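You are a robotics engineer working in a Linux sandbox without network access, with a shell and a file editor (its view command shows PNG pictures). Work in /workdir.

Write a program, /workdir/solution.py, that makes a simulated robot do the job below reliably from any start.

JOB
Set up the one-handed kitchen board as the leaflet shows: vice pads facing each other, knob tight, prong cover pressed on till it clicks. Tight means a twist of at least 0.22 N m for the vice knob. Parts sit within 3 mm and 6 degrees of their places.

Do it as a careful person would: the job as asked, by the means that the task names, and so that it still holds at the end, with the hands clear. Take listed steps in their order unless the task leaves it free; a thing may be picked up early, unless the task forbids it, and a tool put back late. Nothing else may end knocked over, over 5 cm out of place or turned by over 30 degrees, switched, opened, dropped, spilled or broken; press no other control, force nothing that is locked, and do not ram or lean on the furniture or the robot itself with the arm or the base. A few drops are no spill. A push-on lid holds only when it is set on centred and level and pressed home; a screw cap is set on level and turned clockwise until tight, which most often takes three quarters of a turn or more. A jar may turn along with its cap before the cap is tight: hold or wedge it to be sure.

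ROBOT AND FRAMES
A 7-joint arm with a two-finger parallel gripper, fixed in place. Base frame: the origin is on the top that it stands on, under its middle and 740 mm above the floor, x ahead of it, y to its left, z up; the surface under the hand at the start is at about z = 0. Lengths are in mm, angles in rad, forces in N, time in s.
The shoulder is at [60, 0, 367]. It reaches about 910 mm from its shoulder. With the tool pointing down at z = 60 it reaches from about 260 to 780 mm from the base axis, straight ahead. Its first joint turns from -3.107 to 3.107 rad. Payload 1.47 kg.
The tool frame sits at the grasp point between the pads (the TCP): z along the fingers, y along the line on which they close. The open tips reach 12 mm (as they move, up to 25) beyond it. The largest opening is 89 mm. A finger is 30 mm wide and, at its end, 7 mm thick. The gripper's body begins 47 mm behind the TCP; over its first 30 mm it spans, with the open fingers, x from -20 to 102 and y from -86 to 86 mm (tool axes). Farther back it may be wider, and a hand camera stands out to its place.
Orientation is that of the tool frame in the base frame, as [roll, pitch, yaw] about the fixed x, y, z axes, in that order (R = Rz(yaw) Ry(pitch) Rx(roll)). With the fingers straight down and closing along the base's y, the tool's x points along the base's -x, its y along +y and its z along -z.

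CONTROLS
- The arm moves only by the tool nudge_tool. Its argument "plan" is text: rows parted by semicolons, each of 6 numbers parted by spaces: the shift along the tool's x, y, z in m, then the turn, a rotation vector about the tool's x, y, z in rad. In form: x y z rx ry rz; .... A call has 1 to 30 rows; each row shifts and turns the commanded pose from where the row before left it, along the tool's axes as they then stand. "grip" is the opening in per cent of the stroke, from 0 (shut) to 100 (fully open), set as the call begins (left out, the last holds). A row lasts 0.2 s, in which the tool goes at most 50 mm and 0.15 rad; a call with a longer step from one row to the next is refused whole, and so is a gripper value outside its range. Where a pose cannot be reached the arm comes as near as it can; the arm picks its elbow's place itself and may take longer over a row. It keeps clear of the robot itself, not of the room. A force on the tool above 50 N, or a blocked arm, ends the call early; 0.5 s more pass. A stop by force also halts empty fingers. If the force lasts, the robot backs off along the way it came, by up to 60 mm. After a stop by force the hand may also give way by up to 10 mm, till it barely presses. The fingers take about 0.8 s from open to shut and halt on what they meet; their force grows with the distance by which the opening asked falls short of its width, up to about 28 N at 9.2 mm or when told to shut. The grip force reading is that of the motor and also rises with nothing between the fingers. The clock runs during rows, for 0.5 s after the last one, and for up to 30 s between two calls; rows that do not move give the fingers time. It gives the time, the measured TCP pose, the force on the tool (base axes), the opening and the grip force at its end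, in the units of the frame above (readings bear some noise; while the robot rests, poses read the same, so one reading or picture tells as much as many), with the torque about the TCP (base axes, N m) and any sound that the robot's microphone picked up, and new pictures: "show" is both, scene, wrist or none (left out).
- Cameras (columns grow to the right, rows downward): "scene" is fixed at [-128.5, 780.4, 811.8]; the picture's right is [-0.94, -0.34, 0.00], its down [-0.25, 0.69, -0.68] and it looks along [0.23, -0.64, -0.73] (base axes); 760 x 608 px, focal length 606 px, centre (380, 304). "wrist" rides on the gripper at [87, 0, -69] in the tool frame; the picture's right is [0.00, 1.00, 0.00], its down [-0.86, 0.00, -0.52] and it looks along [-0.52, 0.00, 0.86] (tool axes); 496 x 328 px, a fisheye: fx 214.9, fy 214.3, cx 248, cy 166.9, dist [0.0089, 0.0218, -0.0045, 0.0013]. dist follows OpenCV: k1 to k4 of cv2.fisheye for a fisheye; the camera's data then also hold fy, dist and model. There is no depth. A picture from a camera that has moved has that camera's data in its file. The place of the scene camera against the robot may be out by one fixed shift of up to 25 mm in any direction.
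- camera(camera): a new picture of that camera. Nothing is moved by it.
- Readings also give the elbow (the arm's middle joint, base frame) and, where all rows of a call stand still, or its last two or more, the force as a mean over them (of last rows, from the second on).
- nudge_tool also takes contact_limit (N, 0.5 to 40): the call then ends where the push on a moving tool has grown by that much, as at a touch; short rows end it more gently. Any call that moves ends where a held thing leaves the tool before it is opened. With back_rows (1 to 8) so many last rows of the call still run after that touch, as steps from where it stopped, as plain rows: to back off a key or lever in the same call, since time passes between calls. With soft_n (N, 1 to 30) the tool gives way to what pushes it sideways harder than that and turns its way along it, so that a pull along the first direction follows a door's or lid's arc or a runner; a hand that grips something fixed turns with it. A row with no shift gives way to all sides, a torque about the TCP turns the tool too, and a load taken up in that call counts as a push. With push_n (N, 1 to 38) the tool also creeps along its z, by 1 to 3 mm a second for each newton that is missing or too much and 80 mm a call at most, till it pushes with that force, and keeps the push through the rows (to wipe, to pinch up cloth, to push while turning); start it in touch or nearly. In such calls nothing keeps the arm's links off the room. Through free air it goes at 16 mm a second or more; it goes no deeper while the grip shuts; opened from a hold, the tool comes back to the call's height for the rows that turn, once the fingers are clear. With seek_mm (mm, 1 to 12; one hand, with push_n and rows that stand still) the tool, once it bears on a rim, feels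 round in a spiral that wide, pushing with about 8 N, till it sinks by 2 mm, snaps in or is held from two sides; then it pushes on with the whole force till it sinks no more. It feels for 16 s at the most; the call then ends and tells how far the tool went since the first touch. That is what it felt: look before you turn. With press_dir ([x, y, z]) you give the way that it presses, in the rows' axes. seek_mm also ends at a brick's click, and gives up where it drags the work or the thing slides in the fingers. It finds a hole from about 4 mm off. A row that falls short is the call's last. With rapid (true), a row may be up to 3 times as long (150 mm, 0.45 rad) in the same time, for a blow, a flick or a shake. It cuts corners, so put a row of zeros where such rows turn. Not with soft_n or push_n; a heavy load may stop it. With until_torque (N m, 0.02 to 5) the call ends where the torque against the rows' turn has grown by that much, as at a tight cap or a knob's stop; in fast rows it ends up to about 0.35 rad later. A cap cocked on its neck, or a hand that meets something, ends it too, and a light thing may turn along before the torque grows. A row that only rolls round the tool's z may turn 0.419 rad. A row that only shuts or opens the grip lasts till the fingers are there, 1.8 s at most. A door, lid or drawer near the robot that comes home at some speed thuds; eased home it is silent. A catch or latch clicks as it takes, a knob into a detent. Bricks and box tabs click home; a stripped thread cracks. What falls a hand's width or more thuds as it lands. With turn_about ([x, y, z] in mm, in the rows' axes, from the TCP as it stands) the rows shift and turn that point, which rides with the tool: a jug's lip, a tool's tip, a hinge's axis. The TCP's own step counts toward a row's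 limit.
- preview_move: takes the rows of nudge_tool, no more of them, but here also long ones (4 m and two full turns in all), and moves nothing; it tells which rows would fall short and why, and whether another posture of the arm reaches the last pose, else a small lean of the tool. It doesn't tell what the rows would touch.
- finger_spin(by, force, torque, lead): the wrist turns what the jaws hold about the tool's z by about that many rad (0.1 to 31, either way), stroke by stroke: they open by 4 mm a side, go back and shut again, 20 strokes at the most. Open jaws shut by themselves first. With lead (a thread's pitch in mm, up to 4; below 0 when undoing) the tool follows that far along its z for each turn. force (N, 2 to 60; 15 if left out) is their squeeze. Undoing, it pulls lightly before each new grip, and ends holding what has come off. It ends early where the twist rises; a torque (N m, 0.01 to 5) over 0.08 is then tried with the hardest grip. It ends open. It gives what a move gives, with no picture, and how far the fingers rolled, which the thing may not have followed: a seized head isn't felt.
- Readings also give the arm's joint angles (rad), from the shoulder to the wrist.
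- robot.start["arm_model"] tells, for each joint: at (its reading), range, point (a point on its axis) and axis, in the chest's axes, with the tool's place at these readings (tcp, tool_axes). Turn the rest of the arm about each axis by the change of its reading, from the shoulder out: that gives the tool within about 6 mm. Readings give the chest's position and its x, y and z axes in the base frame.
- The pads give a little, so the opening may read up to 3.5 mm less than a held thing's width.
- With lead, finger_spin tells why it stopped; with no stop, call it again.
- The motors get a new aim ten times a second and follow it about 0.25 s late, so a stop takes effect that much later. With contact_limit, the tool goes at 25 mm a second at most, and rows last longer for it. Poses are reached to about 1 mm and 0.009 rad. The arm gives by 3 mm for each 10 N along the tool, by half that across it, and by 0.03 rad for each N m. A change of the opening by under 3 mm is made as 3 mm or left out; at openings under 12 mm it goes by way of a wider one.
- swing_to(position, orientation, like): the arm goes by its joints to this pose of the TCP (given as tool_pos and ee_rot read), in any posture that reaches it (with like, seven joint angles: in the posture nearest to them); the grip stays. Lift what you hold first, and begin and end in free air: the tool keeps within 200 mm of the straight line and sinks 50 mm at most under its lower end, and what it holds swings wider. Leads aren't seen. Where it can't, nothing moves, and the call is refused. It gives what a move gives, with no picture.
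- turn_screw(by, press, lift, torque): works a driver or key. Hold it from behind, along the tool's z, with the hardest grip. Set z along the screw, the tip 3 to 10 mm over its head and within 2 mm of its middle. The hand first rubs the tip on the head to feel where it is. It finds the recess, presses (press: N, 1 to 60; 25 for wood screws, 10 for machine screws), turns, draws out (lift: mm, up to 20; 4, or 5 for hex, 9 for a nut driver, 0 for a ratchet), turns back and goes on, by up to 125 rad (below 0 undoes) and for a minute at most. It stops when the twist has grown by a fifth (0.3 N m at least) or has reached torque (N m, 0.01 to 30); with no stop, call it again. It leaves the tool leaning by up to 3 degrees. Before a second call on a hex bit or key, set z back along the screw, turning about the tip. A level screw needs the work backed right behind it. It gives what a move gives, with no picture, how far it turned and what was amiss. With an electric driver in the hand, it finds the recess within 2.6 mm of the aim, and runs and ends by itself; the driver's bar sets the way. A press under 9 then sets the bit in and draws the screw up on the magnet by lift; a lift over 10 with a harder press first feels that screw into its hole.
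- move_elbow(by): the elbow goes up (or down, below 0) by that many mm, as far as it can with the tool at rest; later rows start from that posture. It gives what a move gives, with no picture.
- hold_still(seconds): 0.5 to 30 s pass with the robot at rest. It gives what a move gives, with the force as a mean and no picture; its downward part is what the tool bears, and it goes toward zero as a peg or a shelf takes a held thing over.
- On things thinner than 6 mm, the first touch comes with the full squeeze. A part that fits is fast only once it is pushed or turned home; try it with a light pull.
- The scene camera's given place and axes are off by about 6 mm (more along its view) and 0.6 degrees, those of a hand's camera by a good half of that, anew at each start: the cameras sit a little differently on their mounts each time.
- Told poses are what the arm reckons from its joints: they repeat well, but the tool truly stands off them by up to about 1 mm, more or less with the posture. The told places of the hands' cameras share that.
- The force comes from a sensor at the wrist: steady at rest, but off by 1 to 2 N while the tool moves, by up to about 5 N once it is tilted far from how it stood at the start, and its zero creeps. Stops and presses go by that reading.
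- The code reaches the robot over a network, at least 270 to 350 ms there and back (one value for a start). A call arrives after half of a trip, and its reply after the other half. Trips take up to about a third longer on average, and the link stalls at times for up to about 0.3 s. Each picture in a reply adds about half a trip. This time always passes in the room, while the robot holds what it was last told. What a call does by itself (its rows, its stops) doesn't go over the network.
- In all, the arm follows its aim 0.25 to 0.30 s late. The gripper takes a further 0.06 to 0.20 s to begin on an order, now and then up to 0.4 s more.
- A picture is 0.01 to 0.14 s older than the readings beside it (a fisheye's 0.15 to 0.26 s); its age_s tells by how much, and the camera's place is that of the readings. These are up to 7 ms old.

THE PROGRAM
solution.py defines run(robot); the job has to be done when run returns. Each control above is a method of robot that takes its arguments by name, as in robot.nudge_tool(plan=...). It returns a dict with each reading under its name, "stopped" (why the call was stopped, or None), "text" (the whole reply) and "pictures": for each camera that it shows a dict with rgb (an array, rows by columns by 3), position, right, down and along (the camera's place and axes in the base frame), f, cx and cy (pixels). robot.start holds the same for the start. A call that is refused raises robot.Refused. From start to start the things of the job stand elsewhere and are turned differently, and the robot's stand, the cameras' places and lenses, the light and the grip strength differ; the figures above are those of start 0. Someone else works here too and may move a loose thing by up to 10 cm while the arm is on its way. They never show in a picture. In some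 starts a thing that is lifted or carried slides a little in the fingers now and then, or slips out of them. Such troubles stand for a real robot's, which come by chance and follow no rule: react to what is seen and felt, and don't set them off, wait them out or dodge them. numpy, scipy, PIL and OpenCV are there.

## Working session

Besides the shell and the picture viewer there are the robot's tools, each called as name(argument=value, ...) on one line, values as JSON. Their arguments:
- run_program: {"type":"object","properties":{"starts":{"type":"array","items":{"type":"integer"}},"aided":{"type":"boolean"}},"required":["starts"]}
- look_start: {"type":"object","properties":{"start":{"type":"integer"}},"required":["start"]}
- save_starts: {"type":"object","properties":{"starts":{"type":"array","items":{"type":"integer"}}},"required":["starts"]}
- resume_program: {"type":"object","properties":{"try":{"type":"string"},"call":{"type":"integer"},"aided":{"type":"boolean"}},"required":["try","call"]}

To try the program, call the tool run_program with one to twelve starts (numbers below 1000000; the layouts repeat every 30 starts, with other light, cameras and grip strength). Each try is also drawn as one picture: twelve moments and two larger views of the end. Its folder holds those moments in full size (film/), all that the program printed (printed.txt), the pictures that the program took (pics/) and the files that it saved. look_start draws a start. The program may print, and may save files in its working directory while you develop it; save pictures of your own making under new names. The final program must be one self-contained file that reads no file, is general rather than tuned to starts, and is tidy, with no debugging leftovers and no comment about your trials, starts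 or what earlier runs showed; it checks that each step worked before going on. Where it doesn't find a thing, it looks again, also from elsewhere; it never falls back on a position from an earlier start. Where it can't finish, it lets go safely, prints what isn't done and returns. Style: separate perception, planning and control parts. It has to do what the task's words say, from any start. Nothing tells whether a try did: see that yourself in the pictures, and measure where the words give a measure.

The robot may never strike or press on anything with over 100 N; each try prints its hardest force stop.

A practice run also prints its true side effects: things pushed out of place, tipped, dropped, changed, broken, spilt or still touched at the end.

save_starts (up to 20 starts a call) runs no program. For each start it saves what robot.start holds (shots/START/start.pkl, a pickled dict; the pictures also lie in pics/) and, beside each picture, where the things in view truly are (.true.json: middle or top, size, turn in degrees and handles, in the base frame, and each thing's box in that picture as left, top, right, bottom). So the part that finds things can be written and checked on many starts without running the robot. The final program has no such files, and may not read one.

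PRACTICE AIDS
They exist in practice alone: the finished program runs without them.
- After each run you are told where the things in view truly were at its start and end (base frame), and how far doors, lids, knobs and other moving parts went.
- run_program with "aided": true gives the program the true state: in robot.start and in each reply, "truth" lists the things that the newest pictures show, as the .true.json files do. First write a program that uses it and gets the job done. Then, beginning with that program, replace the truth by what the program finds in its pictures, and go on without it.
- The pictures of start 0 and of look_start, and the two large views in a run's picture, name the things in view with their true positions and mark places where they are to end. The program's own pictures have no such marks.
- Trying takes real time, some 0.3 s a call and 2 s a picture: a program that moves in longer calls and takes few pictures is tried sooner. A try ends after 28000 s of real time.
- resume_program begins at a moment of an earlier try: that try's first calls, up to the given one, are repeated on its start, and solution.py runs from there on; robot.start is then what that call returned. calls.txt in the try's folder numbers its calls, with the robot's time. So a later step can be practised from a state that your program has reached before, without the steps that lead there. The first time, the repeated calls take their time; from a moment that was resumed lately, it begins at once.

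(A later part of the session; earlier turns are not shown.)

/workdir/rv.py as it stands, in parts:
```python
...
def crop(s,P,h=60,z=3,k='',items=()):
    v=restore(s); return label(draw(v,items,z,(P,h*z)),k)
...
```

```bash
cd /workdir; python - <<'E'
s=open('chk44.py').read()
a=s.index('R={'); b=s.index('seats=')
R='''R={78:[(268,-141,-135),(263,-15,45),(347,0,135),(206,-289,135),(280,-214,-135),(375,-113),(297,-198),(153,-190),(230,-169),(173,-113)],
79:[(290,139,-90),(197,225,90),(246,295,180),(349,-10,180),(350,95,-90),(345,234),(350,119),(242,23),(203,92),(283,93)],
80:[(290,91,-90),(195,176,90),(244,246,0),(350,-57,-180),(350,48,-90),(344,186),(350,72),(282,44),(243,-25),(203,44)],
81:[(290,189,-90),(196,275,90),(245,345,0),(349,40,180),(350,146,-90),(345,284),(350,169),(283,143),(243,73),(203,143)],
82:[(289,89,-90),(196,175,90),(246,245,180),(349,-60,180),(349,45,-91),(345,183),(349,69),(281,42),(202,43),(242,-26)],
83:[(289,90,-90),(196,175,90),(245,245,180),(349,-59,180),(349,45,-90),(344,185),(349,69),(242,-26),(202,43),(282,42)],
84:[(290,90,-90),(196,175,-90),(245,245,0),(349,-59,180),(349,47,-90),(344,185),(350,70),(243,-26),(203,43),(282,43)],
85:[(267,-142,-136),(262,-15,-136),(346,-1,-45),(202,-288,134),(277,-215,-136),(373,-115),(294,-198),(228,-169),(151,-189),(172,-112)],
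86:[(290,89,-90),(196,175,-90),(245,245,0),(349,-60,180),(349,46,-90),(345,184),(350,69),(242,-27),(282,42),(202,42)],
87:[(263,146,-97),(180,241,83),(237,305,-7),(305,-9,174),(316,94,-97),(329,234),(320,118),(250,100),(171,109),(202,36)],
88:[(298,40,-93),(209,130,87),(261,198,177),(350,-111,177),(356,-7,-93),(358,133),(357,17),(209,-2),(245,-73),(288,-6)],
89:[(198,-212,-135),(192,-85,45),(275,-71,-45),(135,-359,135),(209,-285,-135),(303,-184),(226,-269),(159,-240),(103,-183),(82,-260)],
90:[(266,48,-99),(186,146,-99),(245,207,171),(303,-108,172),(319,-5,-99),(335,133),(322,19),(172,14),(252,3),(201,-59)],
91:[(261,94,-97),(179,190,-97),(236,253,-7),(303,-61,173),(315,44,-97),(327,181),(319,67),(249,48),(201,-16),(170,58)],
92:[(290,-310,-90),(196,-225,-90),(245,-155,0),(350,-459,-180),(350,-353,-90),(345,-215),(350,-330),(243,-426),(282,-357),(203,-357)],
93:[(290,190,-90),(196,275,90),(245,345,-180),(350,41,-180),(350,146,-90),(345,285),(350,170),(243,74),(203,143),(282,143)],
94:[(298,-109,-92),(208,-19,-92),(260,48,-2),(352,-260,178),(357,-155,-92),(357,-16),(357,-131),(288,-156),(246,-222),(209,-152)],
95:[(409,0,-136),(404,127,-136),(488,141,-45),(345,-147,134),(419,-73,-136),(515,27),(437,-57),(371,-28),(315,29),(293,-48)]}
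'''
exec(s[:a]+R+s[b:])
from PIL import Image
import glob
W=Image.new('RGB',(5*400,4*250))
for n,k in enumerate(range(78,96)):
    im=Image.open(glob.glob('/workdir/runs/04[56]_start%d/film.png'%k)[0]).crop((640,600,1280,1000)).resize((400,250)); W.paste(im,(n%5*400,n//5*250))
W.save('/workdir/o.png')
E
cat runs/04[456]_*/printed.txt | sed 's/Setback with the [a-z ]*: //' | sort | uniq -c; grep -l "slipped" runs/04[456]_*/printed.txt | wc -l; grep -L Setback runs/04[456]_*/printed.txt | wc -l; cmp solution.py runs/046_start95/solution.py && cmp solution.py final_044.py && echo same; grep -n "#" solution.py | grep -v "====\|# ----" | cut -c1-170
```

```text
78 [1.5 1.3 0.8 0.5 1.  0.8 0.3 0.4 0.4] [0, 0, 0, 0]
79 [1.4 1.4 1.1 0.4 0.  0.  1.  0.2 1. ] [0, 0, 0, 0]
80 [1.  1.  0.5 0.6 1.  1.  0.8 0.  0.2] [0, 0, 0, 0]
81 [1.  1.  1.1 0.6 0.  0.  1.  0.  1. ] [0, 0, 0, 0]
82 [1.4 2.2 0.5 0.4 1.4 0.  0.8 1.  1. ] [0, 0, 0, -1]
83 [1.  1.  0.5 1.4 0.  1.  0.  0.2 1. ] [0, 0, 0, 0]
84 [0.  0.  1.1 1.2 1.  0.  0.  0.2 0.8] [0, 0, 0, 0]
85 [0.9 1.6 0.3 0.5 0.8 1.1 0.5 0.2 0.9] [0, 1, 0, 0]
86 [1.  1.  1.1 1.2 0.  0.  1.  0.8 1.2] [0, 0, 0, 0]
87 [0.8 0.4 0.6 1.9 0.4 0.8 0.3 0.9 0.6] [0, 0, 1, 0]
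88 [0.5 0.9 0.5 0.5 1.  0.2 0.4 0.4 0.7] [0, 0, 0, 0]
89 [0.6 0.9 0.6 0.6 1.1 0.5 0.7 0.9 1.1] [0, 0, 0, 0]
90 [0.8 1.4 1.  0.8 0.3 0.2 1.5 0.5 0.5] [0, 0, 1, 0]
91 [1.  0.8 0.6 0.6 0.6 0.9 0.9 1.  0.9] [0, 0, 0, 0]
92 [0.  0.  0.5 0.6 0.  0.  0.  0.8 0.2] [0, 0, 0, 0]
93 [0.  0.  0.5 0.4 0.  0.  0.  0.2 0.8] [0, 0, 0, 0]
94 [2.  1.6 0.9 0.6 0.7 0.3 1.2 1.6 1.1] [0, 0, 0, 0]
95 [0.9 1.6 1.3 0.5 0.8 0.7 1.  0.8 1.2] [0, 1, 0, 0]
     30 The board is set up.
      2 something is in the way.
      2 the fingers did not close on the part.
      1 the part does not go in.
     10 the part slipped out.
9
18
same
17:# Geometry
232:# Model of the robot
333:# Models of the board, its parts and their surroundings
423:# Two parts have the same outline either way up; this is the end, along z, with the prongs or the opening.
428:# The board's frame lies in the middle of its top; x runs from the guards to the vice, y towards the vice side.
451:# The leaflet's frame lies in the middle of its lower edge, with y pointing away from the reader.
460:# In the board's frame: the part of the table on which the kit lies, and the wall behind it.
465:# The leaflet's steps. seat: the part's pose on the board; entry: how far above it the part first meets anything;
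466:# push: the force that takes it home; lean: how far the hand may lean meanwhile; needs: what has to be there first;
467:# under: what shuts it in later on.
482:# Perception: pictures, and fitting models to them
485:# Middle and half width of the hue in degrees, and the least saturation.
488:# Weights on red, green and blue that give nothing for grey and most for the colour.
491:# Greys from dark to light; None is whatever lies behind.
525:        # The camera's axes are told more finely than the tool's; the arm is steered by the tool's position.
757:        # Blur makes all outlines seem a little wider or narrower; a seventh unknown takes that up.
806:# Perception: what lies where
809:# How far a pose may be off along and about x, y and z.
810:FLAT = np.array([20, 20, 0.3, 0.002, 0.002, 0.3])      # lying level on its support
811:LOOSE = np.array([20, 20, 4, 0.1, 0.1, 0.3])           # lying a little tilted
812:ASKEW = np.array([10, 10, 10, 0.3, 0.3, 0.3])          # lying in any way
813:SEATED = np.array([2, 2, 3, 0.03, 0.03, 0.03])         # in its seat on the board
814:HELD = np.array([0.1, 0.3, 0.1, 0.003, 0.002, 0.003])  # fast in the fingers; y is the closing axis
815:SLID = np.array([0.3, 0.3, 2, 0.003, 0.018, 0.003])    # slid along z between the pads
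816:TRACKED = np.array([5, 5, 0.3, 0.001, 0.001, 0.02])    # the board since it was last seen
1117:        # The shade under the stand's plate is as black as the knob; there the outline has to tell.
1168:            # The grip squashes its rubber sides, so only its ends tell where it is.
1198:# Planning: postures and paths
1201:# The hand travels above the layer in which things may stand, and goes into it only straight down.
1371:# Planning: grasps, and the way of a part to its place
1374:# How much wider than a part the fingers open: near other things, and on the free table.
1380:# holds: tool poses in the part's frame, all with the same width between the pads.
1382:# One hold, with the part's pose and the arm's posture at each of its stations.
1412:    # A part that points end-on at the camera cannot be watched in the hand.
1505:        # The knob is so low that it can only be turned over with the finger tips grazing the table.
1644:        # For each stopover: the best move from it, and the cost of the whole way on to the seat.
1773:# Control: the arm
1892:# Control: looking, travelling and handling
2143:# Control: the job
2261:            # Short strokes that rise a little keep the board's feet from digging in.
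2328:                    # Nothing guides it along its slot, and touching down can push the hand aside.
2332:                # A picture leaves open how far along the line of sight the part has slid; the touch tells.
2423:        # A round part tends to rock when it is dragged by its top.
2436:            # A knob that sits on its stud is screwed on from there.
2462:        # A go that went wrong may have disturbed the part underneath.
```

View /workdir/o.png

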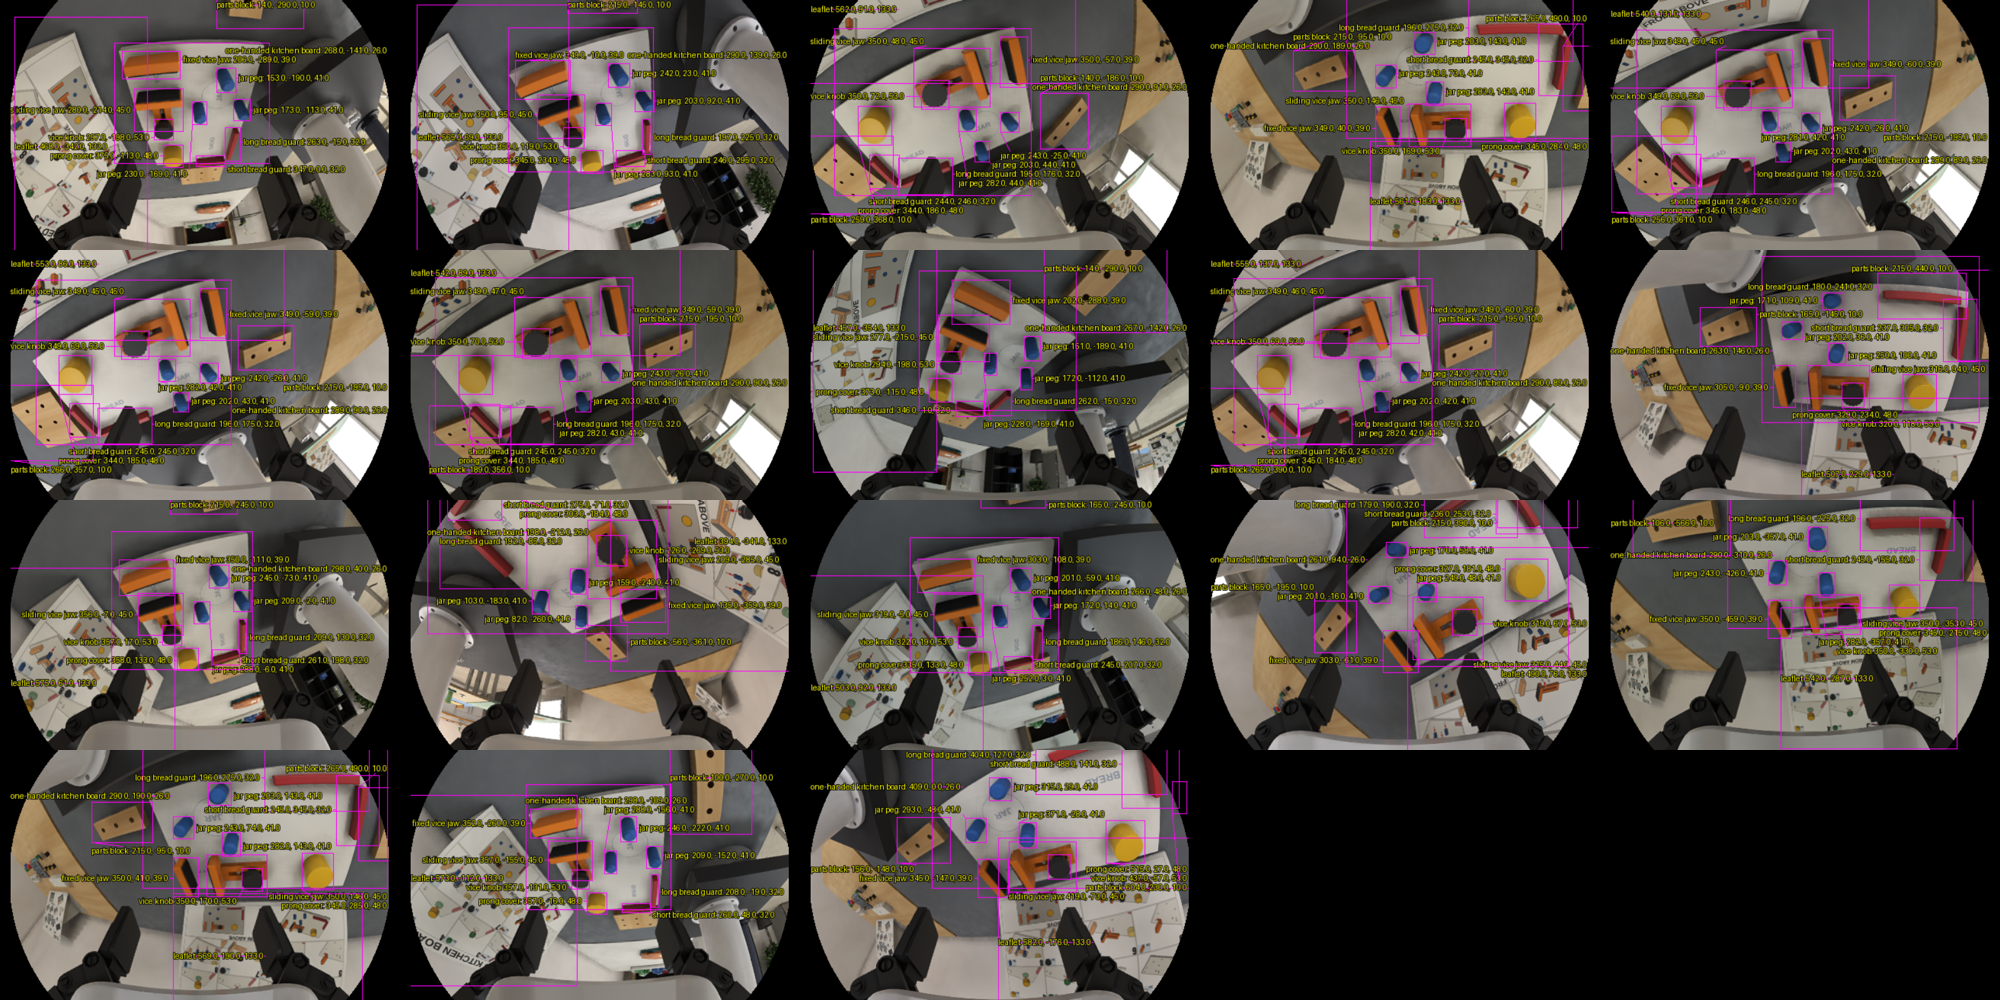

